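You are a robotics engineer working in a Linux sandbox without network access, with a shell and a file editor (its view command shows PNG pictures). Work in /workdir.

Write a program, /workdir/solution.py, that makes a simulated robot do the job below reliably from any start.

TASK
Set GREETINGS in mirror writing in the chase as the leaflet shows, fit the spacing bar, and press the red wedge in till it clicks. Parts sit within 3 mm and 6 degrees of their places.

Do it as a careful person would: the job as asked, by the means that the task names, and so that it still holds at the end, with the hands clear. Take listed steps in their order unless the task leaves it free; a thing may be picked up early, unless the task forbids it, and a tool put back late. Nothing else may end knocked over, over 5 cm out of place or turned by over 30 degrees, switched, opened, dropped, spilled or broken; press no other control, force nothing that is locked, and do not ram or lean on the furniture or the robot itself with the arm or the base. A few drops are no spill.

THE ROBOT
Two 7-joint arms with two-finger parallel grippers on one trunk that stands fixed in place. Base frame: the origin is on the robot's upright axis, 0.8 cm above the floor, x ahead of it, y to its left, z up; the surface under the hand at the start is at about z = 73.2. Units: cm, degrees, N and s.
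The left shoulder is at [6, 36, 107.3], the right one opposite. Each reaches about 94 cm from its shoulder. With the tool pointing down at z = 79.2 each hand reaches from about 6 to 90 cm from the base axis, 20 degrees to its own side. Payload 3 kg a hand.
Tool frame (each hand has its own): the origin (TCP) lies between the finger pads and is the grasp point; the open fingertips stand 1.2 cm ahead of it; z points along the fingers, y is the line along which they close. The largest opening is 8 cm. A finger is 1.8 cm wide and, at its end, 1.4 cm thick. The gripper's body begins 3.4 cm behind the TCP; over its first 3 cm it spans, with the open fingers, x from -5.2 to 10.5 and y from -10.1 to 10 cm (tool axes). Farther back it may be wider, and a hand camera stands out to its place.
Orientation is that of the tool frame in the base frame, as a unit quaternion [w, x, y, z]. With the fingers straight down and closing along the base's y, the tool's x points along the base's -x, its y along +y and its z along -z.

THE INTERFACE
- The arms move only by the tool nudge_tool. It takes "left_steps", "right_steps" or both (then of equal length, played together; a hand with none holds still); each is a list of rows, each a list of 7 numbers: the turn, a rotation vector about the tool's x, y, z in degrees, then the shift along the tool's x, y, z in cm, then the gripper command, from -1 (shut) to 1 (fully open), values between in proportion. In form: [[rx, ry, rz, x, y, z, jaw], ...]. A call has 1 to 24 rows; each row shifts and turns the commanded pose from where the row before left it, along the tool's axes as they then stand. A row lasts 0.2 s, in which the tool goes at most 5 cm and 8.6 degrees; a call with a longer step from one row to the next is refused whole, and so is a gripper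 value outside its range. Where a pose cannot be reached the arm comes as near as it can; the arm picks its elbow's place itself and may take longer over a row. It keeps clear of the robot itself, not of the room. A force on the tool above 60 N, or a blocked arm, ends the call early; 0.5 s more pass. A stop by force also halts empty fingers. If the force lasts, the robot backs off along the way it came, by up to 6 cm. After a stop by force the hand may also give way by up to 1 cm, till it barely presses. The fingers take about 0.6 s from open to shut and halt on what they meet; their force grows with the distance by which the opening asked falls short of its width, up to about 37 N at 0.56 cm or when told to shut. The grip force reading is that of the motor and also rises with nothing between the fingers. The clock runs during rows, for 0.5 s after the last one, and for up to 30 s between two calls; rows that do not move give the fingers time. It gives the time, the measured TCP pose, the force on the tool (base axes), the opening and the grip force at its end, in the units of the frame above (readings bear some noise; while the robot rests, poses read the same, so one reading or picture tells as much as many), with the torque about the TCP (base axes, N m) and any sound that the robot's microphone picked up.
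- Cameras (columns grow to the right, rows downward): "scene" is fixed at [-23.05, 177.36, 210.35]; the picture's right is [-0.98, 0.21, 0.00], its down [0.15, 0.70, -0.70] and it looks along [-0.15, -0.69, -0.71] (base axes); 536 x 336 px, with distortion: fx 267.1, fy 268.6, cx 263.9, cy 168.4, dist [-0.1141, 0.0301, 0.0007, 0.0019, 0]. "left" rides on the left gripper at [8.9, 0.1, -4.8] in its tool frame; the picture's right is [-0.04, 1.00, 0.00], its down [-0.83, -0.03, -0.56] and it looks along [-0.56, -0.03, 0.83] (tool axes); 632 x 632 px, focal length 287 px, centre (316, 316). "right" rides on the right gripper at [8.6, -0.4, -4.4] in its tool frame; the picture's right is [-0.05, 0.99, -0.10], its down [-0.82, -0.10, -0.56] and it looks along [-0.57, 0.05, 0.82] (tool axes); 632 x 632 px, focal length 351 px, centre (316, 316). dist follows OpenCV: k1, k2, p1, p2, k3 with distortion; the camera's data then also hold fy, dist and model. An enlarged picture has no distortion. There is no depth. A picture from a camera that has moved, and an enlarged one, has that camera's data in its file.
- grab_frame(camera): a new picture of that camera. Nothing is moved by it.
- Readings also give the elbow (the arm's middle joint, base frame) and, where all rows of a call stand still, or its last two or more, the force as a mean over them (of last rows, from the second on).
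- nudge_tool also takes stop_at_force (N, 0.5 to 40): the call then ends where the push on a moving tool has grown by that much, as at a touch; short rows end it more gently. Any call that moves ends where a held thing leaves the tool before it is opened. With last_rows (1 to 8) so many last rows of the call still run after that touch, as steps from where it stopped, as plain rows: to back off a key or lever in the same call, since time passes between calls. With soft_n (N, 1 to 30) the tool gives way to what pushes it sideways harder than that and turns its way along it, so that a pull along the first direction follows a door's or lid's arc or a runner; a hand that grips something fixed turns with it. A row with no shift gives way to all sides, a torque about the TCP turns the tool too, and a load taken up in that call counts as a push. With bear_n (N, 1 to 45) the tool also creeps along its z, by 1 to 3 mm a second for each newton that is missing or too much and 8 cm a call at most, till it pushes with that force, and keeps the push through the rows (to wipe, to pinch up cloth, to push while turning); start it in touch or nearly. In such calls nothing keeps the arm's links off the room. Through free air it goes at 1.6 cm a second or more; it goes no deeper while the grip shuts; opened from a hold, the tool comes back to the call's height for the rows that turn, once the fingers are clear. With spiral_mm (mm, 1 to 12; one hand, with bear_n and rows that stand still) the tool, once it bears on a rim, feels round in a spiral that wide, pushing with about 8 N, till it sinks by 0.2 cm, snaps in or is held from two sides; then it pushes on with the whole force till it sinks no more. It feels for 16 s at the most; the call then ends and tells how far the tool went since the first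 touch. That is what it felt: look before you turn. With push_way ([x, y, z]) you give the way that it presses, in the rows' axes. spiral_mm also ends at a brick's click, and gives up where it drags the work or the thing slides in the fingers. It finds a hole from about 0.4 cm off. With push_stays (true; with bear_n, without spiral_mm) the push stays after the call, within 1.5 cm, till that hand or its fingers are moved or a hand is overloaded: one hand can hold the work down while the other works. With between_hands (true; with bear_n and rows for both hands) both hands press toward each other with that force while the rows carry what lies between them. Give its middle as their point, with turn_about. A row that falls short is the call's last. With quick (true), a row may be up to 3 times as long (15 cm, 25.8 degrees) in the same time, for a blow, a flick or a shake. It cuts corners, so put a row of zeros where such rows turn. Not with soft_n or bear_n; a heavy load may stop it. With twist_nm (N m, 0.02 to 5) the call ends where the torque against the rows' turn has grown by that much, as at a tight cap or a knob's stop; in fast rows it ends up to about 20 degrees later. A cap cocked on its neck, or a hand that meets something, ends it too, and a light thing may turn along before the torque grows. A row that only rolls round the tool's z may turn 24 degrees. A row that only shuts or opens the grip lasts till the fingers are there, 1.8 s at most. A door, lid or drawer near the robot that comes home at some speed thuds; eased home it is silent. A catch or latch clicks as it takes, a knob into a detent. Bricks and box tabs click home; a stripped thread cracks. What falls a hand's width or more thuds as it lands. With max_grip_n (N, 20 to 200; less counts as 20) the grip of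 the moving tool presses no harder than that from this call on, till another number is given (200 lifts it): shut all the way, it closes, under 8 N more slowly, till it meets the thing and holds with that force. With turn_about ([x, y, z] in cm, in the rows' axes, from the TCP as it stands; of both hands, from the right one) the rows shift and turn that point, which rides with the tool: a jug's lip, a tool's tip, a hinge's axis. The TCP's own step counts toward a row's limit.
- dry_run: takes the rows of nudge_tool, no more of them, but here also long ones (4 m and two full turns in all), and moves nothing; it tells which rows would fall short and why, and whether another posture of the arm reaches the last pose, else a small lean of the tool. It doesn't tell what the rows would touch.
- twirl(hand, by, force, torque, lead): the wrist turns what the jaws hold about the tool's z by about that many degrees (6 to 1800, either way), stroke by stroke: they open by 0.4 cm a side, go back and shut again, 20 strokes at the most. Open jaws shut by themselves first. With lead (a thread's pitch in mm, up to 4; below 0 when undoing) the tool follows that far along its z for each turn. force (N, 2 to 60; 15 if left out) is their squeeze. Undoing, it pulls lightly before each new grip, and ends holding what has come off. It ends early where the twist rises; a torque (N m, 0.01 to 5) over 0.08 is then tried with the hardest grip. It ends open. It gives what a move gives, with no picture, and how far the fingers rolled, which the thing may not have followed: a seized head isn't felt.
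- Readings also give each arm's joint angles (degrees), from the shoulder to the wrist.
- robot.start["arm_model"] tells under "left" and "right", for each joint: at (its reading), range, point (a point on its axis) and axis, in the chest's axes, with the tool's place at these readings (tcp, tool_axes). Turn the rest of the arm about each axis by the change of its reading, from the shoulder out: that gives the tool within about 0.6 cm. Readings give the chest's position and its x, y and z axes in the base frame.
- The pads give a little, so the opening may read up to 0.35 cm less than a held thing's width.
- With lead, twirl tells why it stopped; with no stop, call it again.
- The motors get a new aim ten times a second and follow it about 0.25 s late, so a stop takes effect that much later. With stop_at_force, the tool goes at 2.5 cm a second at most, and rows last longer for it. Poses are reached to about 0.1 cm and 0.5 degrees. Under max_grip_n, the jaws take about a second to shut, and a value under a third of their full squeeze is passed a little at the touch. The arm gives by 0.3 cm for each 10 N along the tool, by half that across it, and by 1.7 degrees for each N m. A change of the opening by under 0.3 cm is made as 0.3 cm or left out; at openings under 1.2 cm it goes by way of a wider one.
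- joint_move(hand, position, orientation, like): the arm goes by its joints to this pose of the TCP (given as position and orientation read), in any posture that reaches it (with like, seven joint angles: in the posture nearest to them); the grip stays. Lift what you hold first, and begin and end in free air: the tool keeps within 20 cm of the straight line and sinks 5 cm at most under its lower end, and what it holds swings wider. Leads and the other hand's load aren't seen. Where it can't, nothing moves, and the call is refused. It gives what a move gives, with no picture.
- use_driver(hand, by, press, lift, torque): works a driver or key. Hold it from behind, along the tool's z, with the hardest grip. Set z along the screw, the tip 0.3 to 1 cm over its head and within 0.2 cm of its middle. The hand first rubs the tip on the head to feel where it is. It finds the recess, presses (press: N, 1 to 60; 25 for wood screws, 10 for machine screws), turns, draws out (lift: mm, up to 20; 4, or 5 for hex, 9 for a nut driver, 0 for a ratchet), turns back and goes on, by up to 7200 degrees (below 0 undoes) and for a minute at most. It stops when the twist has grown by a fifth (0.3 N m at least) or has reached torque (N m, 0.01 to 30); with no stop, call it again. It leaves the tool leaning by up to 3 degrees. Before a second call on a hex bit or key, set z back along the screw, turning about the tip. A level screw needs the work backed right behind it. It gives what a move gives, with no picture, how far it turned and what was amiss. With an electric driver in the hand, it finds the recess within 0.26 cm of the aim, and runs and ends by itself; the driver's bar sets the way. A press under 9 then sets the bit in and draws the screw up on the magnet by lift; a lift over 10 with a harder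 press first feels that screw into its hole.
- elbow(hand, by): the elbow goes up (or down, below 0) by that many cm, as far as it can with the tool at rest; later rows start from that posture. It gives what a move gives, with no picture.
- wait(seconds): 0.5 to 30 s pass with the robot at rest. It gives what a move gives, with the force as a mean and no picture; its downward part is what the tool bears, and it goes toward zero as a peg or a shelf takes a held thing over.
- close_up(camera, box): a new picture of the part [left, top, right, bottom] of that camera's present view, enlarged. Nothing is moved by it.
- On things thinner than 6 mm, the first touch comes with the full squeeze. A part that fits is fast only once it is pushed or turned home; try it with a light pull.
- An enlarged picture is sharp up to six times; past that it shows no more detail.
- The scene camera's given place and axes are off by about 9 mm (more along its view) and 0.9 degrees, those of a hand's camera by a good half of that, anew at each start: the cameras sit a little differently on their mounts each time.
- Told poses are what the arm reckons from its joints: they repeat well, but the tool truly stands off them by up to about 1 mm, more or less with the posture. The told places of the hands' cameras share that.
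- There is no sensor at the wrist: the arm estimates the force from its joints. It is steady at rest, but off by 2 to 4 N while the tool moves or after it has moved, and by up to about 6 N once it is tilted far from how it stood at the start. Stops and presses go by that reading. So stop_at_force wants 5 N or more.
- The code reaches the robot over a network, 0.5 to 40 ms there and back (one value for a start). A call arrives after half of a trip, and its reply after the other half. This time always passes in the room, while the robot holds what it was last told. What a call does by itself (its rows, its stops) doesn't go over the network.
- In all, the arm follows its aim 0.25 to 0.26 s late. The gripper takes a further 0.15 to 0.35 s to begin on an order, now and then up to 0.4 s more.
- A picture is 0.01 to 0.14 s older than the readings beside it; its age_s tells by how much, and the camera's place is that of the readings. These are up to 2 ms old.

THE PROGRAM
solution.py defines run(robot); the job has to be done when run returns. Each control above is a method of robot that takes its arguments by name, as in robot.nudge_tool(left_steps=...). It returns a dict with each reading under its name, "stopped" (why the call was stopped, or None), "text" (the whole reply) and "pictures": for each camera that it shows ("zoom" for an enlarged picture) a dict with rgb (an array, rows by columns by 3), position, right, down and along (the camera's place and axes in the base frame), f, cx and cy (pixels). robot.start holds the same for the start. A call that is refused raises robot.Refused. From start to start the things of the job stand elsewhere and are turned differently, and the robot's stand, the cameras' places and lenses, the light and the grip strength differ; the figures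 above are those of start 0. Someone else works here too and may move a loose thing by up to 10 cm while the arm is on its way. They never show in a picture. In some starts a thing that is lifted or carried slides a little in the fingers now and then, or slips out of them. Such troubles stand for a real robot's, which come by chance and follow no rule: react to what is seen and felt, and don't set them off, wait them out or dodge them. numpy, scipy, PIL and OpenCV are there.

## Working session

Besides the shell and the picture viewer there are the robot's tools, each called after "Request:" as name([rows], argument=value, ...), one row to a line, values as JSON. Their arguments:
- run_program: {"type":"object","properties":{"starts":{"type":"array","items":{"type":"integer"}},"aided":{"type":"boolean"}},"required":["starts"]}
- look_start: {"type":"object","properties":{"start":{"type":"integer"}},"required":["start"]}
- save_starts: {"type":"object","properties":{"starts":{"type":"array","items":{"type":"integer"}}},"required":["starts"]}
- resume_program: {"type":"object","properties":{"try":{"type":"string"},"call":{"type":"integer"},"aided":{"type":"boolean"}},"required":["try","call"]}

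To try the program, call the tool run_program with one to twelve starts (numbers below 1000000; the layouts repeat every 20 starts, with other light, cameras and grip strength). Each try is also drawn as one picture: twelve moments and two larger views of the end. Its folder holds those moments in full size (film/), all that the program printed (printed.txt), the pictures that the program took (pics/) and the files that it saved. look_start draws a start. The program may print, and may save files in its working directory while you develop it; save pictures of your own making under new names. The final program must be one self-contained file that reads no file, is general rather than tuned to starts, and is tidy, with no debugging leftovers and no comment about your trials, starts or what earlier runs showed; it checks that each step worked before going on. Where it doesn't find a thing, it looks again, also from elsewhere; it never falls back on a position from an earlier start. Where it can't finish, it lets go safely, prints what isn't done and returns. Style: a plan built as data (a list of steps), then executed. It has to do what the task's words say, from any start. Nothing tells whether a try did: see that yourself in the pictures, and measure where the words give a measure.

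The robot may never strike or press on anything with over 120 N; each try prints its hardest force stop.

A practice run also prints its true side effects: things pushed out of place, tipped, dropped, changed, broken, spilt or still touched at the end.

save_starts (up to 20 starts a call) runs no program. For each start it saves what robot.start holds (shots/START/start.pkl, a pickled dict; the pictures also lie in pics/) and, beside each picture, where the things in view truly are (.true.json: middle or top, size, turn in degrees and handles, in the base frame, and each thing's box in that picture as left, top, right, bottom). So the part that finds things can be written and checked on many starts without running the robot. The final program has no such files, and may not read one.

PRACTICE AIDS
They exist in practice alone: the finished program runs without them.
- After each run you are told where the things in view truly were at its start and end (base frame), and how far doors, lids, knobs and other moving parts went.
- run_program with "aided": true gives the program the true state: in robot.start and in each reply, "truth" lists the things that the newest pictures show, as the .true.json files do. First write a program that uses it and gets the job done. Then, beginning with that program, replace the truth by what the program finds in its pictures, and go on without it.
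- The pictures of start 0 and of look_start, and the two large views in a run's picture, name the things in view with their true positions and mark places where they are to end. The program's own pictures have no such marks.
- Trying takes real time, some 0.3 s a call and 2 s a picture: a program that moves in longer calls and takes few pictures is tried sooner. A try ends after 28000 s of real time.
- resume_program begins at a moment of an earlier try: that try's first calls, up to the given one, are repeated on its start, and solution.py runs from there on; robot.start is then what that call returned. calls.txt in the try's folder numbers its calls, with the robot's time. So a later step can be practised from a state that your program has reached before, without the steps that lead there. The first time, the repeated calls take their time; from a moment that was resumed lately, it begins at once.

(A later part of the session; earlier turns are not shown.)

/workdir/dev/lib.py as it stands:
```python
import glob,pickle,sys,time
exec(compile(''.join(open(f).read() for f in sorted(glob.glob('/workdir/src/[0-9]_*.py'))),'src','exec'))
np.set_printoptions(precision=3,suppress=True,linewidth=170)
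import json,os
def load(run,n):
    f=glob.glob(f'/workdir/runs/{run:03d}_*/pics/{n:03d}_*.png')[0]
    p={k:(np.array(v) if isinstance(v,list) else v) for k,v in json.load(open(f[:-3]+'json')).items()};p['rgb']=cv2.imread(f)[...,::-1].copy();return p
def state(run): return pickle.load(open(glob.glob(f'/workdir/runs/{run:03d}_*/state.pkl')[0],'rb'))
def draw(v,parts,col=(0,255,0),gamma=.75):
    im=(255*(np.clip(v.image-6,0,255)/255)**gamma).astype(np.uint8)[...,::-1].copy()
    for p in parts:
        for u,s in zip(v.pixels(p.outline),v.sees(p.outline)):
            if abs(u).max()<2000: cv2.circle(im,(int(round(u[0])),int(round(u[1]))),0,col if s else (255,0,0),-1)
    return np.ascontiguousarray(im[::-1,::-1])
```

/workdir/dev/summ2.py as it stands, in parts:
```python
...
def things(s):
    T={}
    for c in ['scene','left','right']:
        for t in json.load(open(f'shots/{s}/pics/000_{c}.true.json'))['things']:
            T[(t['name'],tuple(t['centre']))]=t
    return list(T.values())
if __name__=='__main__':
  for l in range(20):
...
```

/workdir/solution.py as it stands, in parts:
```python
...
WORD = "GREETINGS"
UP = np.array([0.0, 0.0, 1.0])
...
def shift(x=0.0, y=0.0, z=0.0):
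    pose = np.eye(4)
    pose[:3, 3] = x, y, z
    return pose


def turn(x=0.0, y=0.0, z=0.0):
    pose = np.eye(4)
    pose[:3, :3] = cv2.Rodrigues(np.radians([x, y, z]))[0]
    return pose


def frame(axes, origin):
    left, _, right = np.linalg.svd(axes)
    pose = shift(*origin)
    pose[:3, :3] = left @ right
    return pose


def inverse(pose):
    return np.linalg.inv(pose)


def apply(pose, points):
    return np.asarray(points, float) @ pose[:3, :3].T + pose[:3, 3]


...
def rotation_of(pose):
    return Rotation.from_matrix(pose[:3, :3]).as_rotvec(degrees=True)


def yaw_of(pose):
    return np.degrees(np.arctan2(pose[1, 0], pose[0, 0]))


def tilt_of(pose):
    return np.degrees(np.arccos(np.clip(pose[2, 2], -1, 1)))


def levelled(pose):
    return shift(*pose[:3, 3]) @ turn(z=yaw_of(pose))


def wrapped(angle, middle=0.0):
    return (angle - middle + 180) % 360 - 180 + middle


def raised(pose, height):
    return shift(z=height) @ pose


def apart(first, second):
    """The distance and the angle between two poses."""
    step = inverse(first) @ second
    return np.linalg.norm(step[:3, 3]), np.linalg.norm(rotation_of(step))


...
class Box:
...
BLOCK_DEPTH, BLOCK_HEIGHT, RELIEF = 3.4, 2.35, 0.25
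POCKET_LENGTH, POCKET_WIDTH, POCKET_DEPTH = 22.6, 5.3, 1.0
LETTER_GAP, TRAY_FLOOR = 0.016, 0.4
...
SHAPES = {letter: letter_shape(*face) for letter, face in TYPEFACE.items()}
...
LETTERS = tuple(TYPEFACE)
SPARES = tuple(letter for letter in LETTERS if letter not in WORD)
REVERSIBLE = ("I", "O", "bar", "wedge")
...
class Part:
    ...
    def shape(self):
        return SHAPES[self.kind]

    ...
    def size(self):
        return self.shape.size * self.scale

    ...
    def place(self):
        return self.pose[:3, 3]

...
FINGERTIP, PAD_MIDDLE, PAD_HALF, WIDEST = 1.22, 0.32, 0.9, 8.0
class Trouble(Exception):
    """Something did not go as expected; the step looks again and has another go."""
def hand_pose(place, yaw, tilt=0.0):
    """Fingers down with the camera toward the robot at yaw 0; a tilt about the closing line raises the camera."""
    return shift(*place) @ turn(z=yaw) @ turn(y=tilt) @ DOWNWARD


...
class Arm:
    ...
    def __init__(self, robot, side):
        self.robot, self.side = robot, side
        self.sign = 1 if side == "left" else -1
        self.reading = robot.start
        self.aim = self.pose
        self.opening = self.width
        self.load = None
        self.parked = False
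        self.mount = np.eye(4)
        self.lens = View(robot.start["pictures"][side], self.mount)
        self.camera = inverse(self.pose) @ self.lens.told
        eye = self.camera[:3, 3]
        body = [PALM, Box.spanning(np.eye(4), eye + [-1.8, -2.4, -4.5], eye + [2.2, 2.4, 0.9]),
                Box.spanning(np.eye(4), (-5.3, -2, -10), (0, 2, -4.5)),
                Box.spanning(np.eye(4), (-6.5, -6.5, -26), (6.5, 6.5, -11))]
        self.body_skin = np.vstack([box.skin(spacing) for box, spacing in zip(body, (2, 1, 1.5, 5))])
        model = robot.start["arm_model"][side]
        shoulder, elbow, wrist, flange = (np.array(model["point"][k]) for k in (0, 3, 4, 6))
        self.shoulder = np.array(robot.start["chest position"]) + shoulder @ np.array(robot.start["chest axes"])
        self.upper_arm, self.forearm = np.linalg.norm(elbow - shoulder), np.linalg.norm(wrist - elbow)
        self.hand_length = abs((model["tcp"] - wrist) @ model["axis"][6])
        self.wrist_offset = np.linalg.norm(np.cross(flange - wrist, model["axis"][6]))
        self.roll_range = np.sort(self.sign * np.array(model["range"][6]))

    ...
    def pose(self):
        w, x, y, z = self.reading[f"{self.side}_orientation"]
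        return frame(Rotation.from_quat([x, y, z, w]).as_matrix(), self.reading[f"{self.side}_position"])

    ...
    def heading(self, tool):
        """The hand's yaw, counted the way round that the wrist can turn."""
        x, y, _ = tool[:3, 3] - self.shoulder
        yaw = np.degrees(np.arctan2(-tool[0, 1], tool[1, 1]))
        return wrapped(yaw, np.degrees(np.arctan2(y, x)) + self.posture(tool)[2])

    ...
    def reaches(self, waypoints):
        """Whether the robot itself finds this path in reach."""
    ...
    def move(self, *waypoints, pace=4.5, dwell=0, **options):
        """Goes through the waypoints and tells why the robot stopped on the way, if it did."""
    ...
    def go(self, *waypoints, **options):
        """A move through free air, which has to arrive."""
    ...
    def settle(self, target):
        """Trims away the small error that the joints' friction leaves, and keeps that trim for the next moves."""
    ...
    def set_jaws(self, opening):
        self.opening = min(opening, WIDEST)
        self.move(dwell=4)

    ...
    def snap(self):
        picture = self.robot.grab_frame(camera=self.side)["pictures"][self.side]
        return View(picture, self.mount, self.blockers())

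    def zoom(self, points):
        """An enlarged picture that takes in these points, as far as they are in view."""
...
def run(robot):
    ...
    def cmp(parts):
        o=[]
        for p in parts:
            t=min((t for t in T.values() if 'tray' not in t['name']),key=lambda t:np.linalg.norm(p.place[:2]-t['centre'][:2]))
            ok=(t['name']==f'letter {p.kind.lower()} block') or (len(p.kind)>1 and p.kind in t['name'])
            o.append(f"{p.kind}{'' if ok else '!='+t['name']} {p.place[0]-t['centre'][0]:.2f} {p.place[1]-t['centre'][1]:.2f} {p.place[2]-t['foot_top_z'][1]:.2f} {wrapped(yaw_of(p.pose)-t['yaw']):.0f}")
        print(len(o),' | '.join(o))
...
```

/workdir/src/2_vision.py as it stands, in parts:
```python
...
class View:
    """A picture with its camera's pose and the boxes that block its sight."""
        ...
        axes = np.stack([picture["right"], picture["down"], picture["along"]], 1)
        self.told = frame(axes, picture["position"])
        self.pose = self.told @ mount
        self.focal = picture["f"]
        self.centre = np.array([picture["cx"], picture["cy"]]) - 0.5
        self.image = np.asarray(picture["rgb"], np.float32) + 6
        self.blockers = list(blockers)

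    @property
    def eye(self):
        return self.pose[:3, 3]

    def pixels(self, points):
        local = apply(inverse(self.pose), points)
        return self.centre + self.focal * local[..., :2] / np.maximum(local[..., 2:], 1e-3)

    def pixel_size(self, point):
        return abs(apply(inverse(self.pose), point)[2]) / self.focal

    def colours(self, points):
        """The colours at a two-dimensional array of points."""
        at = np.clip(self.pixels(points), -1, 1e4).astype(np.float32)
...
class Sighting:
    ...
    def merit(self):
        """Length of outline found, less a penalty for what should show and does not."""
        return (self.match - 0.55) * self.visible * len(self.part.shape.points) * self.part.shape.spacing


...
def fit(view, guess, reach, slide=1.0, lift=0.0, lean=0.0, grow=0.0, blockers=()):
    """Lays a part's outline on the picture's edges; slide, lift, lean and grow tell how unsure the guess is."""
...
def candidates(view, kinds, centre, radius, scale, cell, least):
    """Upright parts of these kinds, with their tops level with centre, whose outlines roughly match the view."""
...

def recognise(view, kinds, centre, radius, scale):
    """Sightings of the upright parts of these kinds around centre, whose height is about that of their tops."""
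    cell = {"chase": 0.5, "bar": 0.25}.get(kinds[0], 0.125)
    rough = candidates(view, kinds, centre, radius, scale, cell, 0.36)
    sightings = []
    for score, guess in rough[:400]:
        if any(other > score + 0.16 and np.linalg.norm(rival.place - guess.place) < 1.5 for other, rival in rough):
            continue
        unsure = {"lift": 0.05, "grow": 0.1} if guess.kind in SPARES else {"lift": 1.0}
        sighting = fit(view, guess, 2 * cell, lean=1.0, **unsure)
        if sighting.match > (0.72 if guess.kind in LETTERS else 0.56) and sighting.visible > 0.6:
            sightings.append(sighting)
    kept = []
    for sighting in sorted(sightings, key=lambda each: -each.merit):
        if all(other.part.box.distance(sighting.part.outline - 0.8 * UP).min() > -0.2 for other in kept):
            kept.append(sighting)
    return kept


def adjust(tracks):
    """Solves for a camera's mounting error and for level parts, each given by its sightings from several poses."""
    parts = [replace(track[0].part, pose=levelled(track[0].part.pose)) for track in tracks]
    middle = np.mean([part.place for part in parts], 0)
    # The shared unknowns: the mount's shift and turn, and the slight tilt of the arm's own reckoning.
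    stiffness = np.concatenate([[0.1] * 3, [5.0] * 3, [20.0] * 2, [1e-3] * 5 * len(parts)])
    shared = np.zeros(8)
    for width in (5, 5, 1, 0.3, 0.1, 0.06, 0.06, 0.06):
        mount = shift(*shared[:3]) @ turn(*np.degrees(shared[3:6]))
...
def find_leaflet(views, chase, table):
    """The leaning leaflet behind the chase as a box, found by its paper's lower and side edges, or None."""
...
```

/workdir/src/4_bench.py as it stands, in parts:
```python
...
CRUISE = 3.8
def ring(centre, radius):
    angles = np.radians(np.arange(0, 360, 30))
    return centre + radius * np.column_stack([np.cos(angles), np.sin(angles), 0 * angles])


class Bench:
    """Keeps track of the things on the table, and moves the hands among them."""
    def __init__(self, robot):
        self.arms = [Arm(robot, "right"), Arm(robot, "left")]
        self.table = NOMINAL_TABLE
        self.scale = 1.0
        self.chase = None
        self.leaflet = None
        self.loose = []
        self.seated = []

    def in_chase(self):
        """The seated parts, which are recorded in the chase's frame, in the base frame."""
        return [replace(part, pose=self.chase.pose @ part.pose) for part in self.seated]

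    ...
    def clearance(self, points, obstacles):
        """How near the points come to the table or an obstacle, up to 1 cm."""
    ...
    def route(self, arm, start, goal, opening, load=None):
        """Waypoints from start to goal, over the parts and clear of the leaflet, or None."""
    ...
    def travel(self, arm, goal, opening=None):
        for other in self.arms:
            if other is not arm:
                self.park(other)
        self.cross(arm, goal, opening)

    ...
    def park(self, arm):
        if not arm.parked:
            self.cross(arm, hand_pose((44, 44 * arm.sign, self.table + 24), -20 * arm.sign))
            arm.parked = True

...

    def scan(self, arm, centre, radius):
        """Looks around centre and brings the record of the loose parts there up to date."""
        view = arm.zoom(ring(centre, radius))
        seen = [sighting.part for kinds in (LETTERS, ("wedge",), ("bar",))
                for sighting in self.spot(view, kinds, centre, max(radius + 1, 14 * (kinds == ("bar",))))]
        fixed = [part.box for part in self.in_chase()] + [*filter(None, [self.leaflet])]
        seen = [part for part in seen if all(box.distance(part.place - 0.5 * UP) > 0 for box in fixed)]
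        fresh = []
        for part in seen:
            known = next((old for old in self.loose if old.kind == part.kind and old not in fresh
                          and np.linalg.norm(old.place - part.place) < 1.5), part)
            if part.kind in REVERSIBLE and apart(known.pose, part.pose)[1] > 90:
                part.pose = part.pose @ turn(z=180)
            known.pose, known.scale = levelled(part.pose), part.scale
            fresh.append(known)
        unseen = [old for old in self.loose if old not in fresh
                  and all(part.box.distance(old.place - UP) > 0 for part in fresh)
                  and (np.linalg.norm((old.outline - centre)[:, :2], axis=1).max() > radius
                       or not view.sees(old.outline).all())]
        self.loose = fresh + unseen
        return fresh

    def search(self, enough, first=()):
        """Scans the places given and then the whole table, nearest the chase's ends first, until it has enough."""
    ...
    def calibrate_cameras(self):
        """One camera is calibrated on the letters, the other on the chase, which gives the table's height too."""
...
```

```bash
cd /workdir; python3 - <<'E'
s=open('src/2_vision.py').read()
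i=s.index("def recognise");j=s.index("def adjust")
s=s[:i]+'''def recognise(view, kinds, centre, radius, scale):
    """Sightings of the upright parts of these kinds around centre, sized as if their tops were level with it."""
    cell = {"chase": 0.5, "bar": 0.25}.get(kinds[0], 0.125)
    rough = candidates(view, kinds, centre, radius, scale, cell, 0.36)[:300]
    guesses = [guess for score, guess in rough
               if not any(other > score + 0.16 and np.linalg.norm(rival.place - guess.place) < 1.5
                          for other, rival in rough)]
    guesses += [replace(guess, pose=guess.pose @ turn(z=180)) for guess in guesses if guess.kind in ("N", "S")]
    sightings = [fit(view, guess, 2 * cell, lean=1.0, grow=0.1) for guess in guesses]
    kept = []
    for sighting in sorted(sightings, key=lambda each: -each.merit):
        if (sighting.sure and sighting.visible > 0.6 and abs(sighting.part.scale / scale - 1) < 0.2
                and all(other.part.box.distance(sighting.part.outline - 0.8 * UP).min() > -0.2 for other in kept)):
            kept.append(sighting)
    return kept


'''+s[j:]
s=s.replace('''    @property
    def merit(self):''','''    @property
    def sure(self):
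        return self.match > (0.76 if self.part.kind in LETTERS else 0.6)

    @property
    def merit(self):''')
s=s.replace('''        return (self.match - 0.55) * self.visible * len(self.part.shape.points) * self.part.shape.spacing
''','''        return (self.match - 0.6) * self.visible * len(self.part.shape.points) * self.part.shape.spacing

    def at_scale(self, scale):
        """The part of known size that would look the same."""
        way = (self.part.place - self.view.eye) * (scale / self.part.scale - 1)
        return Part(self.part.kind, shift(*way) @ self.part.pose, scale)
''')
open('src/2_vision.py','w').write(s)
s=open('src/4_bench.py').read()
s=s.replace("seen = [sighting.part for kinds","seen = [self.sized(sighting) for kinds")
s=s.replace('''    def scan(self''','''    def sized(self, sighting):
        """The set's parts share the chase's scale, so from close by their apparent size tells their height."""
        part = sighting.part
        if part.kind in SPARES:
            return part
        if np.linalg.norm(part.place - sighting.view.eye) < 20:
            return sighting.at_scale(self.scale)
        return replace(part, scale=self.scale)

    def scan(self''')
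open('src/4_bench.py','w').write(s)
E
cat > src/5_grasps.py <<'E'
# ---------------------------------------------------------------- choosing grips

HOVER, FINGER_ROOM = 4.5, 0.28


@dataclass
class Transfer:
    """One carry: the arm, its tool's pose in the part's frame, and where the part goes."""
    arm: Arm
    grip: np.ndarray
    goal: np.ndarray
    cost: float
    final: bool


def grips(part, final):
    """Tool poses in the part's frame with their cost. A final grip is one that can put the part in the chase:
    it takes the part's front and back, and so high up that the fingers stay over the chase and the set parts."""
    if part.kind == "bar":
        stances = [(quarter, offset) for quarter in (0, 180) for offset in (3.2, 5.0)]
    else:
        stances = [(0, 0), (180, 0)]
        if not final:
            stances += [(quarter, offset) for quarter in (90, 270) for offset in (0, -0.4, 0.4, -0.8, 0.8)]
            stances += [(quarter, side * part.size[0] / 5) for quarter in (0, 180) for side in (-1, 1)]
    if not final:
        depth = 1.3
    elif part.kind in LETTERS:
        depth = part.size[2] - POCKET_DEPTH * part.scale - 0.3
    else:
        depth = 0.58 if part.kind == "bar" else 0.7
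    for (quarter, offset), tilt in itertools.product(stances, (0, -6, 6, -12, 12, -17, 18, 24, 30, 36)):
        if final and abs(tilt) > 18:
            continue
        sine, cosine = np.sin(np.radians(abs(tilt))), np.cos(np.radians(tilt))
        middle = PAD_HALF * (cosine + sine * (1 if final else 0.4)) - depth
        grip = turn(z=quarter) @ hand_pose((-offset, 0, middle), 0, tilt) @ shift(z=-PAD_MIDDLE)
        yield grip, abs(tilt) / (4 if final else 15) + abs(offset) / 2


def span(part, grip):
    """The part's width between the fingers."""
    return abs(grip[:3, 1]) @ part.size


class Planner:
    """Chooses the arm and the grip for a part, by way of a free spot on the table where no one grip will do."""

    def __init__(self, bench):
        self.bench = bench

    def room(self, arm, part, grip, obstacles, margin=FINGER_ROOM):
        skin = apply(part.pose @ grip, arm.skin(span(part, grip) + 2 * margin))
        return self.bench.clearance(skin, obstacles)

    def effort(self, arm, part, grip, obstacles):
        """The cost of having the hand in this grip on the part, infinite where it cannot be there."""
        tool = part.pose @ grip
        strain = max(arm.strain(tool), arm.strain(raised(tool, HOVER)))
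        if strain == np.inf:
            return strain
        room = self.room(arm, part, grip, obstacles)
        return strain + 6 * max(0, 0.3 - room) if room > 0.05 else np.inf

    def opening(self, arm, part, grip):
        """As wide an opening as the neighbours allow."""
        obstacles = self.bench.obstacles(but=[part])
        margin = next((margin for margin in (0.7, 0.55, 0.4)
                       if self.room(arm, part, grip, obstacles, margin) > 0.25), FINGER_ROOM)
        return span(part, grip) + 2 * margin

    def insertions(self, part, goal):
        obstacles = self.bench.obstacles(but=[part])
        goals = [goal, goal @ turn(z=180)] if part.kind in REVERSIBLE else [goal]
        ways = [Transfer(arm, grip, pose, cost + self.effort(arm, replace(part, pose=self.let_go(part, pose)), grip,
                                                             obstacles), True)
                for arm in self.bench.arms for grip, cost in grips(part, True) for pose in goals]
        return [way for way in ways if way.cost < np.inf]

    @staticmethod
    def let_go(part, goal):
        """About where the part is when the fingers open: the bar and the wedge are too low to be carried home."""
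        return raised(goal, {"bar": 1.25, "wedge": 1.0}.get(part.kind, 0))

    def pickups(self, part, but=()):
        obstacles = self.bench.obstacles(but=[part, *but])
        ways = [Transfer(arm, grip, None, cost + self.effort(arm, part, grip, obstacles), False)
                for arm in self.bench.arms for grip, cost in grips(part, False)]
        return sorted((way for way in ways if way.cost < np.inf), key=lambda way: way.cost)

    def free_spots(self, part):
        """Places on the bare table in front of the chase and the trays, handiest first."""
        bench = self.bench
        x, y = np.meshgrid(np.arange(42, bench.chase.place[0] - 6, 2.0), np.arange(-26, 27, 2.0))
        spots = np.column_stack([x.ravel(), y.ravel(), np.full(x.size, bench.table + part.size[2])])
        reach = part.size[:2].max() / 2
        free = bench.chase.box.distance(spots) > reach + 4
        free &= apply(inverse(bench.chase.pose), spots)[:, 1] < 0
        for box in bench.on_trays:
            free &= box.distance(spots) > reach + 8
        for other in bench.loose:
            if other is not part:
                free &= other.box.distance(spots) > reach + 3.5
        cost = abs(spots[:, 1] - bench.chase.place[1] / 3) / 2 + abs(spots[:, 0] - 60)
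        chosen = []
        for spot in spots[free][np.argsort(cost[free])]:
            if all(np.linalg.norm(spot - other) > 7 for other in chosen):
                chosen.append(spot)
        return chosen[:5]

    def stopovers(self, part, insertions):
        """Carries to a free spot, turned so that one of the insertions, if any are given, can follow."""
        pickups = self.pickups(part)
        obstacles = self.bench.obstacles(but=[part])
        insertions = sorted(insertions, key=lambda way: way.cost)[:4]
        ways = []
        for (rank, spot), yaw in itertools.product(enumerate(self.free_spots(part)), range(0, 360, 15)):
            rest = replace(part, pose=shift(*spot) @ turn(z=yaw))
            onward = min((way.cost + self.carry(way.arm, way.grip, rest.pose, way.goal) for way in insertions),
                         default=0)
            if onward < np.inf:
                ways += [replace(way, goal=rest.pose, cost=3 + rank / 3 + onward + way.cost
                                 + self.carry(way.arm, way.grip, rest.pose, part.pose)) for way in pickups[:12]]
        ways = sorted((way for way in ways if way.cost < np.inf), key=lambda way: way.cost)[:40]
        return [way for way in ways if self.effort(way.arm, replace(part, pose=way.goal), way.grip, obstacles) < np.inf]

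    @staticmethod
    def carry(arm, grip, here, there):
        """The cost of holding the part here, and of the turn that takes it there."""
        strain = max(arm.strain(here @ grip), arm.strain(raised(here @ grip, HOVER)))
        return strain + abs(arm.heading(here @ grip) - arm.heading(there @ grip)) / 180 if strain < np.inf else strain

    def choose(self, part, goal=None):
        """The next carry on the part's way to its goal in the chase, or just out of the way; None if there is none."""
        insertions = self.insertions(part, goal) if goal is not None else []
        if goal is not None and not insertions:
            raise Trouble("neither arm gets at that place in the chase")
        obstacles = self.bench.obstacles(but=[part])
        ways = [replace(way, cost=way.cost + self.effort(way.arm, part, way.grip, obstacles)
                        + self.carry(way.arm, way.grip, part.pose, way.goal)) for way in insertions]
        for way in sorted(ways + self.stopovers(part, insertions), key=lambda way: way.cost)[:25]:
            if way.cost < np.inf and self.confirmed(part, way):
                return way
        return None

    def confirmed(self, part, way):
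        """Has the robot check the whole path of a carry."""
        arm, opening = way.arm, span(part, way.grip) + 1.4
        pick, put = part.pose @ way.grip, way.goal @ way.grip
        out = self.bench.route(arm, arm.aim, pick, opening)
        over = self.bench.route(arm, pick, put, opening, replace(part, pose=inverse(way.grip)))
        return out is not None and over is not None and arm.reaches(out + over)

    def blocker(self, part):
        """A neighbour that can be lifted and whose going frees the part; one of the word's letters if possible."""
        near = [other for other in self.bench.loose if other is not part and other.box.distance(part.place) < 5]
        near.sort(key=lambda other: (other.kind in SPARES, other.box.distance(part.place)))
        movable = [other for other in near if self.pickups(other)]
        freeing = [other for other in movable if self.pickups(part, but=[other])]
        return next(iter(freeing or (movable if self.pickups(part, but=near) else [])), None)


E
cat > src/6_skills.py <<'E'
# ---------------------------------------------------------------- the work

def seat_of(kind, index=0):
    """Where a part's top belongs in the chase's frame, at nominal size: letters from the right along the front."""
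    width, depth, height = SHAPES[kind].size
    front, top = -POCKET_WIDTH / 2, height - POCKET_DEPTH
    if kind == "bar":
        return np.array([0, (front + BLOCK_DEPTH + POCKET_WIDTH / 2) / 2, top])
    if kind == "wedge":
        return np.array([(width - POCKET_LENGTH) / 2 + 0.06, front + BLOCK_DEPTH / 2 + 0.02, top])
    taken = sum(SHAPES[letter].size[0] + LETTER_GAP for letter in WORD[:index + 1])
    return np.array([POCKET_LENGTH / 2 - taken + width / 2, front + depth / 2, top])


class Typesetter:
    """The steps of the job. Each one checks its own result and raises Trouble where that is not right."""

    def __init__(self, robot):
        self.bench = Bench(robot)
        self.planner = Planner(self.bench)
        self.borrowed = []

    def seat_pose(self, seat):
        return self.bench.chase.pose @ shift(*seat * self.bench.scale)

    # -- looking

    def survey(self):
        self.bench.survey()

    def calibrate(self):
        self.bench.calibrate_cameras()

    def take_stock(self):
        bench = self.bench
        wanted = [*WORD, "bar", "wedge"]

        def missing():
            kinds = [part.kind for part in bench.loose]
            return sorted({kind for kind in wanted if kinds.count(kind) < wanted.count(kind)})

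        bench.search(lambda: not missing())
        bench.on_trays = [part.box for part in bench.loose]
        if missing():
            raise Trouble(f"not found: {', '.join(missing())}")

    def check_chase(self, arm, others=()):
        """Measures the chase from where the hand is, and returns the picture."""
        bench = self.bench
        view = arm.snap()
        boxes = [Box(part.box.pose, part.box.half + 0.15) for part in (*bench.in_chase(), *others)]
        for reach in (0.3, 1.5):
            sighting = fit(view, bench.chase, reach, lift=0.3, lean=0.2, blockers=boxes)
            if sighting.sure and sighting.visible > 0.15:
                bench.chase.pose = sighting.part.pose
                return view
        return None

    def check_load(self, arm):
        """Measures how the part sits in the fingers, and returns how far it had slid."""
        held = replace(arm.load, pose=arm.pose @ arm.load.pose)
        if abs(arm.width - span(held, inverse(arm.load.pose))) > 0.5:
            raise Trouble(f"the {held.kind} is no longer in the fingers")
        view = arm.zoom(np.vstack([held.outline + way for way in 0.7 * np.vstack([np.eye(3), -np.eye(3)])]))
        slides = sorted(itertools.product((0, -0.4, 0.4, -0.8, 0.8), (0, 0.4), (0, -15, 15, -30, 30)),
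                        key=lambda slide: np.linalg.norm(np.divide(slide, (1, 1, 30))))
        best = None
        for along, down, swing in slides:
            guess = replace(held, pose=arm.pose @ shift(along, 0, down + 1) @ turn(y=swing) @ shift(z=-1) @ arm.load.pose)
            sighting = fit(view, guess, 0.25, slide=0.5, lift=0.5, lean=10)
            best = max(best or sighting, sighting, key=lambda each: each.match)
            if best.match > 0.85:
                break
        if not best.sure:
            raise Trouble(f"cannot make out the {held.kind} in the fingers")
        arm.load = replace(held, pose=inverse(arm.pose) @ best.part.pose)
        return apart(held.pose, best.part.pose)

    # -- carrying

    def pick(self, part, way):
        """Looks at the part from close by and lifts it; False if it has moved and the grip must be chosen anew."""
        bench, arm, grip = self.bench, way.arm, way.grip
        expected = part.pose
        bench.travel(arm, raised(part.pose @ grip, HOVER), WIDEST if part.kind == "bar" else span(part, grip) + 2)
        if part not in bench.scan(arm, part.place, 13 if part.kind == "bar" else 7):
            return False
        distance, angle = apart(expected, part.pose)
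        if distance > 1 or angle > 8 or self.planner.effort(arm, part, grip, bench.obstacles(but=[part])) == np.inf:
            return False
        tool = part.pose @ grip
        arm.opening = self.planner.opening(arm, part, grip)
        arm.go(raised(tool, 1.8), pace=1.5, dwell=1)
        arm.settle(raised(tool, 1.8))
        if arm.move(tool, pace=0.5, stop_at_force=7) or arm.pose[2, 3] > tool[2, 3] + 0.2:
            arm.go(raised(tool, HOVER))
            raise Trouble(f"the fingers met something beside the {part.kind}")
        arm.set_jaws(0)
        if abs(arm.width - span(part, grip) + 0.1) > 0.35:
            arm.set_jaws(max(arm.width, span(part, grip)) + 2 * FINGER_ROOM)
            arm.go(raised(tool, HOVER))
            raise Trouble(f"the fingers did not shut on the {part.kind}")
        bench.loose.remove(part)
        held = inverse(arm.pose) @ part.pose
        arm.load = replace(part, pose=shift(y=-held[1, 3]) @ held)
        arm.go(raised(tool, 1.0), pace=0.6)
        return True

    @staticmethod
    def holding(arm, pose):
        """The tool's pose that puts the held part at this pose."""
        return pose @ inverse(arm.load.pose)

    def release(self, arm):
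        part = replace(arm.load, pose=levelled(arm.pose @ arm.load.pose))
        arm.set_jaws(arm.width + 0.9)
        arm.load = None
        arm.go(raised(arm.aim, HOVER), pace=1.5, dwell=1)
        return part

    def set_down(self, arm, goal):
        """Stands the held part on the table or a tray, by touch."""
        self.bench.travel(arm, self.holding(arm, raised(goal, 1.0)))
        self.check_load(arm)
        arm.go(self.holding(arm, raised(goal, 0.6)), pace=1)
        self.touch_down(arm, 1.2)
        self.bench.loose.append(self.release(arm))

    def touch_down(self, arm, most):
        lowest = raised(arm.aim, -most)
        if not arm.move(lowest, pace=0.25, stop_at_force=5) and arm.pose[2, 3] < lowest[2, 3] + 0.1:
            raise Trouble(f"nothing under the {arm.load.kind} to stand it on")
        arm.move(raised(arm.aim, arm.pose[2, 3] - arm.aim[2, 3]))

    def fetch(self, kind, seat):
        """Gets a part of this kind into a grip that can seat it, and returns the arm that holds it."""
        bench, planner = self.bench, self.planner
        for _ in range(10):
            def choices():
                return [part for part in bench.loose if part.kind == kind]

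            if not bench.search(choices, bench.last_seen(kind)):
                raise Trouble(f"no {kind} is to be seen")
            options = [(way, part) for part in choices() if (way := planner.choose(part, self.seat_pose(seat)))]
            if not options:
                blockers = filter(None, map(planner.blocker, choices()))
                options = [(way, part) for part in blockers if (way := planner.choose(part))]
            if not options:
                raise Trouble(f"neither hand can get a grip on the {kind}")
            way, part = min(options, key=lambda option: (not option[0].final, option[0].cost))
            if self.pick(part, way):
                if way.final:
                    return way.arm, way.goal
                if part.kind in SPARES:
                    self.borrowed.append(part)
                self.set_down(way.arm, way.goal)
        raise Trouble(f"the {kind} could not be fetched")

    def bring(self, kind, seat, offset):
        """Holds a part over its seat, shifted by offset, with both measured from there. Returns arm and seat pose."""
        bench = self.bench
        arm, goal = self.fetch(kind, seat)
        way_round = inverse(self.seat_pose(seat)) @ goal
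        bench.travel(arm, self.holding(arm, raised(goal, CRUISE)))
        if not self.check_chase(arm, [replace(arm.load, pose=arm.pose @ arm.load.pose)]):
            raise Trouble("the chase is not where it was")
        self.check_load(arm)
        arm.load.pose = arm.load.pose @ inverse(way_round)
        goal = self.seat_pose(seat)
        arm.go(self.holding(arm, goal @ shift(*offset)), pace=1, dwell=1)
        self.check_load(arm)
        arm.settle(self.holding(arm, goal @ shift(*offset)))
        return arm, goal

    def inspect(self, arm, part, seat):
        """How far a part in the chase is off its seat (along, back, up, turn), recorded in the chase's frame."""
        bench = self.bench
        if not self.check_chase(arm, [part]):
            raise Trouble("the chase is not where it was")
        view = arm.zoom(ring(part.place, 3) if part.kind != "bar" else part.outline)
        boxes = [Box(other.box.pose, other.box.half - 0.1) for other in bench.in_chase()]
        sighting = fit(view, replace(part, pose=self.seat_pose(seat)), 0.3, lift=0.5, lean=5, blockers=boxes)
        if not sighting.sure:
            raise Trouble(f"the {part.kind} does not show in its place")
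        return replace(part, pose=inverse(bench.chase.pose) @ sighting.part.pose)

    # -- setting

    def set_letter(self, index):
        kind = WORD[index]
        seat = seat_of(kind, index)
        arm, goal = self.bring(kind, seat, (-0.3, 0.3, 1.3))
        path = [self.holding(arm, goal @ shift(*offset)) for offset in
                ((-0.25, 0.25, 0.15), (-0.25, 0, 0.15), (0, -0.03, 0.12), (0, -0.03, -0.05))]
        if arm.move(*path, pace=0.25, dwell=1, stop_at_force=8):
            raise Trouble(f"the {kind} met something on its way into the chase")
        part = self.inspect(arm, self.release(arm), seat)
        self.bench.seated.append(part)

    def fit_bar(self):
        seat = seat_of("bar")
        arm, goal = self.bring("bar", seat, (0, 0.3, 2.6))
        fingertips = apply(self.holding(arm, goal), arm.skin(arm.width))[:, 2].min()
        height = self.seat_pose(seat_of(WORD[0]))[2, 3] + 0.06 - fingertips
        path = [self.holding(arm, goal @ shift(*offset)) for offset in
                ((0, 0.3, max(height, 1.25)), (0, -0.03, max(height, 1.25)), (0, -0.02, height))]
        arm.move(*path, pace=0.25, dwell=1, stop_at_force=8)
        part = self.inspect(arm, self.release(arm), seat)
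        self.bench.seated.append(part)

    def insert_wedge(self):
        seat = seat_of("wedge")
        arm, goal = self.bring("wedge", seat, (-0.1, 0, 2.6))
        fingertips = apply(self.holding(arm, goal), arm.skin(arm.width))[:, 2].min()
        height = self.seat_pose(seat_of("bar"))[2, 3] + 0.08 - fingertips
        path = [self.holding(arm, goal @ shift(*offset)) for offset in ((-0.05, -0.05, 1.4), (0, 0, 1.2), (0, 0, height))]
        arm.move(*path, pace=0.25, dwell=1, stop_at_force=8)
        part = self.inspect(arm, self.release(arm), seat)
        self.bench.seated.append(part)
        self.arm = arm

    def press_wedge(self):
        arm = self.arm
        seat = seat_of("wedge")
        tool = self.seat_pose(seat) @ hand_pose((-0.2, 0, FINGERTIP), 180 if arm.side == "right" else 0)
        arm.opening = 0
        arm.go(raised(tool, 1.5), pace=1, dwell=2)
        for k in range(25):
            arm.move(raised(arm.aim, -0.15))
            print("press", (inverse(tool) @ arm.pose)[:3, 3], arm.force, [l for l in arm.reading["text"].split("\n") if "click" in l or "sound" in l])
            if "click" in arm.reading["text"]:
                break
        arm.go(raised(tool, HOVER), dwell=1)
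        arm.set_jaws(4)
        self.inspect(arm, self.bench.seated.pop(), seat)

    def clear_hands(self):
        for arm in self.bench.arms:
            self.bench.park(arm)

    def recover(self):
        pass


E
cat > src/7_plan.py <<'E'
# ---------------------------------------------------------------- the plan

@dataclass
class Step:
    purpose: str
    action: object
    arguments: tuple = ()
    tries: int = 3


PLAN = [
    Step("find the chase and the leaflet", Typesetter.survey),
    Step("calibrate the hand cameras", Typesetter.calibrate),
    Step("find all the parts", Typesetter.take_stock),
    *(Step(f"set letter {index + 1}, {letter}", Typesetter.set_letter, (index,), 6)
      for index, letter in enumerate(WORD)),
    Step("fit the spacing bar", Typesetter.fit_bar, tries=6),
    Step("put the red wedge in its gap", Typesetter.insert_wedge, tries=6),
    Step("press the wedge in till it clicks", Typesetter.press_wedge),
    Step("take the hands clear", Typesetter.clear_hands),
]


def carry_out(step, typesetter):
    for _ in range(step.tries):
        try:
            step.action(typesetter, *step.arguments)
            return True
        except Trouble as trouble:
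            print(f"While trying to {step.purpose}: {trouble}.")
            return False
    return False


def run(robot):
    typesetter = Typesetter(robot)
    for number, step in enumerate(PLAN):
        if not carry_out(step, typesetter):
            print("Not done: " + "; ".join(left.purpose for left in PLAN[number:]) + ".")
            return
    print("Done.")
E
python3 - <<'E'
s=open('/workdir/src/4_bench.py').read()
s=s.replace("""        self.seated = []
""","""        self.seated = []
        self.on_trays = []
        self.lost = []
        self.overviews = []
""",1)
s=s.replace("""        self.loose = fresh + unseen
        return fresh
""","""        self.lost += [old for old in self.loose if old not in fresh + unseen]
        self.loose = fresh + unseen
        return fresh

    def last_seen(self, kind):
        return [part.place for part in self.lost if part.kind == kind][-1:]
""")
open('/workdir/src/4_bench.py','w').write(s)
E
cat > dev/foot.py <<'E'


import pickle,time,traceback
np.set_printoptions(precision=2,suppress=True,linewidth=170)
_run=run
def run(robot):
    LOG=open('log.txt','w')
    now=[0.,0]
    def log(*a): print(f'{now[0]:.0f}s #{now[1]}',*a,file=LOG,flush=True)
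    globals()['log']=log
    T={}
    def note(d):
        now[0]=d.get('t',now[0])
        if d.get('truth'):
            for n in {t['name'] for t in d['truth']}: T[n]=[t for t in d['truth'] if t['name']==n]
        if d.get('stopped'): log('  STOPPED',d['stopped'])
        for l in d['text'].split('\n'):
            if not l.startswith(('t:','left_','right_','chest','left joints','right joints','taken','every row')) and 'times;' not in l and not d.get('stopped'): log('  text:',l[:200])
        return d
    note(robot.start)
    def hook(n):
        f=getattr(robot,n)
        def g(**k):
            now[1]+=1
            return note(f(**k))
        setattr(robot,n,g)
    for n in ('grab_frame','close_up','nudge_tool','dry_run'): hook(n)
    def cmp(p):
        ts=[t for n,l in T.items() for t in l if n==f'letter {p.kind.lower()} block' or (len(p.kind)>1 and p.kind in n)]
        if not ts: return ''
        t=min(ts,key=lambda t:np.linalg.norm(p.place[:2]-t['centre'][:2]))
        return f"truth err {p.box.pose[:3,3]-t['centre']} {wrapped(yaw_of(p.pose)-t['yaw']):.1f} tilt {t['tilt']}"
    def wrap(owner,name,after=None,before=None):
        f=getattr(owner,name) if owner else globals()[name]
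        def g(*a,**k):
            if before: before(*a,**k)
            r=f(*a,**k)
            if after: after(r,*a,**k)
            return r
        if owner: setattr(owner,name,g)
        else: globals()[name]=g
    last=[None];B=[None]
    wrap(None,'fit',lambda r,*a,**k:last.__setitem__(0,r))
    wrap(None,'carry_out',before=lambda s,t:(log('==',s.purpose),B.__setitem__(0,t)))
    wrap(None,'adjust',lambda r,tr:log('adjust',[len(t) for t in tr],r[0][:3,3],rotation_of(r[0]),'miss',round(r[2],4),'scale',round(np.mean([p.scale for p in r[1] if p.kind not in SPARES]),4),cmp(r[1][0])))
    def gr(w): return f"q{np.degrees(np.arctan2(-w.grip[0,1],w.grip[1,1])):.0f} tilt{np.degrees(np.arcsin(w.grip[2,0])):.0f}"
    wrap(Typesetter,'pick',lambda r,s,p,w:log(' pick',p.kind,w.arm.side,'final' if w.final else f'via {w.goal[:2,3]}',gr(w),f'cost {w.cost:.1f}',r,p.place,f'w {w.arm.width}',cmp(p)))
    wrap(Typesetter,'check_load',lambda r,s,a:log('  load',np.array(r),f'm{last[0].match:.2f}',a.load.place))
    wrap(Typesetter,'check_chase',lambda r,s,*a:log('  chase',f'm{last[0].match:.2f} v{last[0].visible:.2f}',s.bench.chase.place,f'{yaw_of(s.bench.chase.pose):.2f} {tilt_of(s.bench.chase.pose):.2f}'))
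    wrap(Typesetter,'inspect',lambda r,s,a,p,seat:log(' SEAT',r.kind,r.place-seat*s.bench.scale,rotation_of(r.pose),f'm{last[0].match:.2f} v{last[0].visible:.2f}'))
    _T=Trouble.__init__
    Trouble.__init__=lambda s,*a:(log('TROUBLE',*a),_T(s,*a))[1]
    t0=time.process_time()
    try: _run(robot)
    finally:
        b=B[0].bench;log('cpu',time.process_time()-t0)
        pickle.dump(dict(T=T,mounts={a.side:a.mount for a in b.arms},table=b.table,scale=b.scale,chase=b.chase and b.chase.pose,leaflet=b.leaflet and (b.leaflet.pose,b.leaflet.half),loose=[(p.kind,p.pose,p.scale) for p in b.loose],seated=[(p.kind,p.pose,p.scale) for p in b.seated]),open('state.pkl','wb'))
E
cat > dev/mk.sh <<'E'
cd /workdir; cat src/[0-9]_*.py $1 > solution.py; python3 -c "import ast;ast.parse(open('solution.py').read())"
E
sh dev/mk.sh dev/foot.py
cat > dev/plantest.py <<'E'
exec(open('/workdir/dev/lib.py').read())
sys.path.insert(0,'dev');from summ2 import things
class R:
    Refused=KeyError
    def dry_run(s,**k):
        assert len(list(k.values())[0])<=24
        return {'text':''}
def setup(n):
    r=R();r.start=pickle.load(open(f'/workdir/shots/{n}/start.pkl','rb'))
    ts=Typesetter(r);b=ts.bench
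    TT=things(n);names={t['name'] for t in TT};TT+=[t for t in things(n+20) if t['name'] not in names]
    for t in TT:
        k=t['name'][7].upper() if 'letter' in t['name'] else t['name'].split()[-1]
        if k not in SHAPES: continue
        p=Part(k,shift(*t['centre'][:2],t['foot_top_z'][1])@turn(z=t['yaw']),max(t['size'])/max(SHAPES[k].size))
        if k=='chase': b.chase=p;b.scale=p.scale;b.table=t['foot_top_z'][0]
        else:
            if k not in SPARES: p.scale=b.scale
            b.loose.append(p)
    b.on_trays=[p.box for p in b.loose]
    b.leaflet=find_leaflet([View(r.start['pictures'][a.side],np.eye(4),a.blockers()) for a in b.arms],b.chase,b.table)
    return ts
def gr(w): return f"{w.arm.side[0]}{np.degrees(np.arcsin(w.grip[2,0])):.0f}".replace('-0','0')
if __name__=='__main__':
  for n in map(int,sys.argv[1:]) if sys.argv[1:] else range(20):
    ts=setup(n);b=ts.bench;pl=ts.planner;o=[];t0=time.time()
    for i,k in enumerate([*WORD,'bar','wedge']):
        seat=seat_of(k,i);s=k+':'
        for _ in range(5):
            ch=[p for p in b.loose if p.kind==k]
            try: op=[(w,p) for p in ch if (w:=pl.choose(p,ts.seat_pose(seat)))]
            except Trouble: s+='NOINS';p=ch[0];b.loose.remove(p);break
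            if not op: op=[(w,p) for p in filter(None,map(pl.blocker,ch)) if (w:=pl.choose(p))]
            if not op: s+='FAIL%d'%len(pl.pickups(ch[0]));p=ch[0];b.loose.remove(p);break
            w,p=min(op,key=lambda o:(not o[0].final,o[0].cost))
            s+=('' if p.kind==k else f'[{p.kind}]')+gr(w)
            if w.final: b.loose.remove(p);break
            p.pose=w.goal;s+='>';spot=w.goal[:2,3]
        b.seated.append(Part(k,shift(*seat*b.scale),b.scale));o.append(s)
    print(n,b.leaflet is not None,' '.join(o),spot,round(time.time()-t0))
E
python3 dev/plantest.py
```

```text
0 True G:l0>r0 R:r0 E:r-6 E:l-6 T:l0 I:l0 N:l0>r0 G:l0>l0 S:l0 bar:r0 wedge:r0 [56. -4.] 13
1 True G:r0 R:l0>r0 E:l0>r0 E:l0>r0 T:l0>r0 I:r0 N:l0>r0 G:l-6 S:l0 bar:r0 wedge:l-6 [60. -4.] 15
2 True G:r0 R:l6>r0 E:l0>r0 E:l0>r0 T:r0 I:r-6 N:l0 G:l0 S:l0 bar:r0 wedge:r0 [60. -6.] 12
3 True G:l-6>r0 R:l6>r0 E:r0 E:l0>r0 T:l0>r0 I:r-6 N:r0>r0 G:l24>r0 S:r0 bar:r0 wedge:r0 [ 60. -10.] 13
4 True G:r0>r0 R:l0>r0 E:r0 E:r0>r0 T:l0>r0 I:l0>r0 N:l0>r0 G:l0>r0 S:r0 bar:r0 wedge:r0 [60. -6.] 17
5 True G:r-6 R:l0>r0 E:l0>r0 E:l0>r0 T:l0>r0 I:l-6>r0 N:r0 G:l0 S:l0 bar:r0 wedge:r0 [58. -4.] 15
6 True G:l0>r0 R:l6>r0 E:l0>r0 E:l0>r0 T:l0>r0 I:l-17>r0 N:l0>r0 G:l-6 S:l0 bar:r0 wedge:r0 [60. -4.] 16
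7 True G:r0 R:r0 E:r0 E:r0 T:r0 I:r0 N:l0>r0 G:l0>r0 S:l0>r0 bar:r0 wedge:r0 [ 60. -10.] 12
8 True G:l0 R:l0 E:l0 E:l0 T:l0 I:l0 N:l0 G:l0 S:l0 bar:r0 wedge:r0>l0 [60.  0.] 10
9 True G:l0>r0 R:r0 E:l0>r0 E:l0>r0 T:l0>r0 I:l-17>r0 N:r0 G:l0>r0 S:l0>r0 bar:r0 wedge:r0 [60. -6.] 16
10 True G:r0 R:r0 E:r0 E:r0>r0 T:r0 I:l0 N:l0 G:l0 S:l0 bar:r0 wedge:r0 [56.  0.] 11
11 True G:r0 R:l0 E:l0 E:l0 T:l0 I:l0 N:r0 G:l0 S:l0>l0 bar:r0 wedge:r0 [50. -2.] 10
12 True G:l0 R:l0 E:l0 E:l0 T:l0 I:l0 N:l0 G:l0 S:r0 bar:r0 wedge:r0 [50. -2.] 9
13 True G:l0>r0 R:r0 E:r0 E:r-6 T:l0>r0 I:l0>r0 N:r0 G:l-6 S:r0 bar:r0 wedge:r0 [58. -6.] 13
14 True G:l0 R:l0 E:l0 E:l0 T:l0>l0 I:l-6>r0 N:l0 G:l0 S:l0 bar:r0 wedge:r0 [54. -2.] 11
15 True G:l0>r0 R:r0 E:r-12 E:l0>r0 T:r0 I:l30>r0 N:r0 G:l-17>r0 S:l0>r0 bar:r0 wedge:r0 [ 60. -10.] 15
16 True G:r0 R:r0 E:r0 E:l0>r0 T:r0 I:r0 N:l-6 G:r0 S:r0>l0 bar:r0 wedge:r0 [ 56. -14.] 12
17 True G:l0>r0 R:l0 E:l0 E:l0 T:l0 I:l0 N:l0 G:l0>l0 S:l0 bar:r0 wedge:r0 [52. -4.] 12
18 True G:r0 R:l0>r0 E:r0 E:l0>r0 T:r0 I:r0 N:l-6 G:l0 S:r0 bar:r0 wedge:r0 [54. -8.] 12
19 True G:r0 R:l0>r0 E:r-6 E:l0>r0 T:l0 I:l-6>r0 N:r0 G:l0 S:l0 bar:r0 wedge:r0 [54.  0.] 13
```

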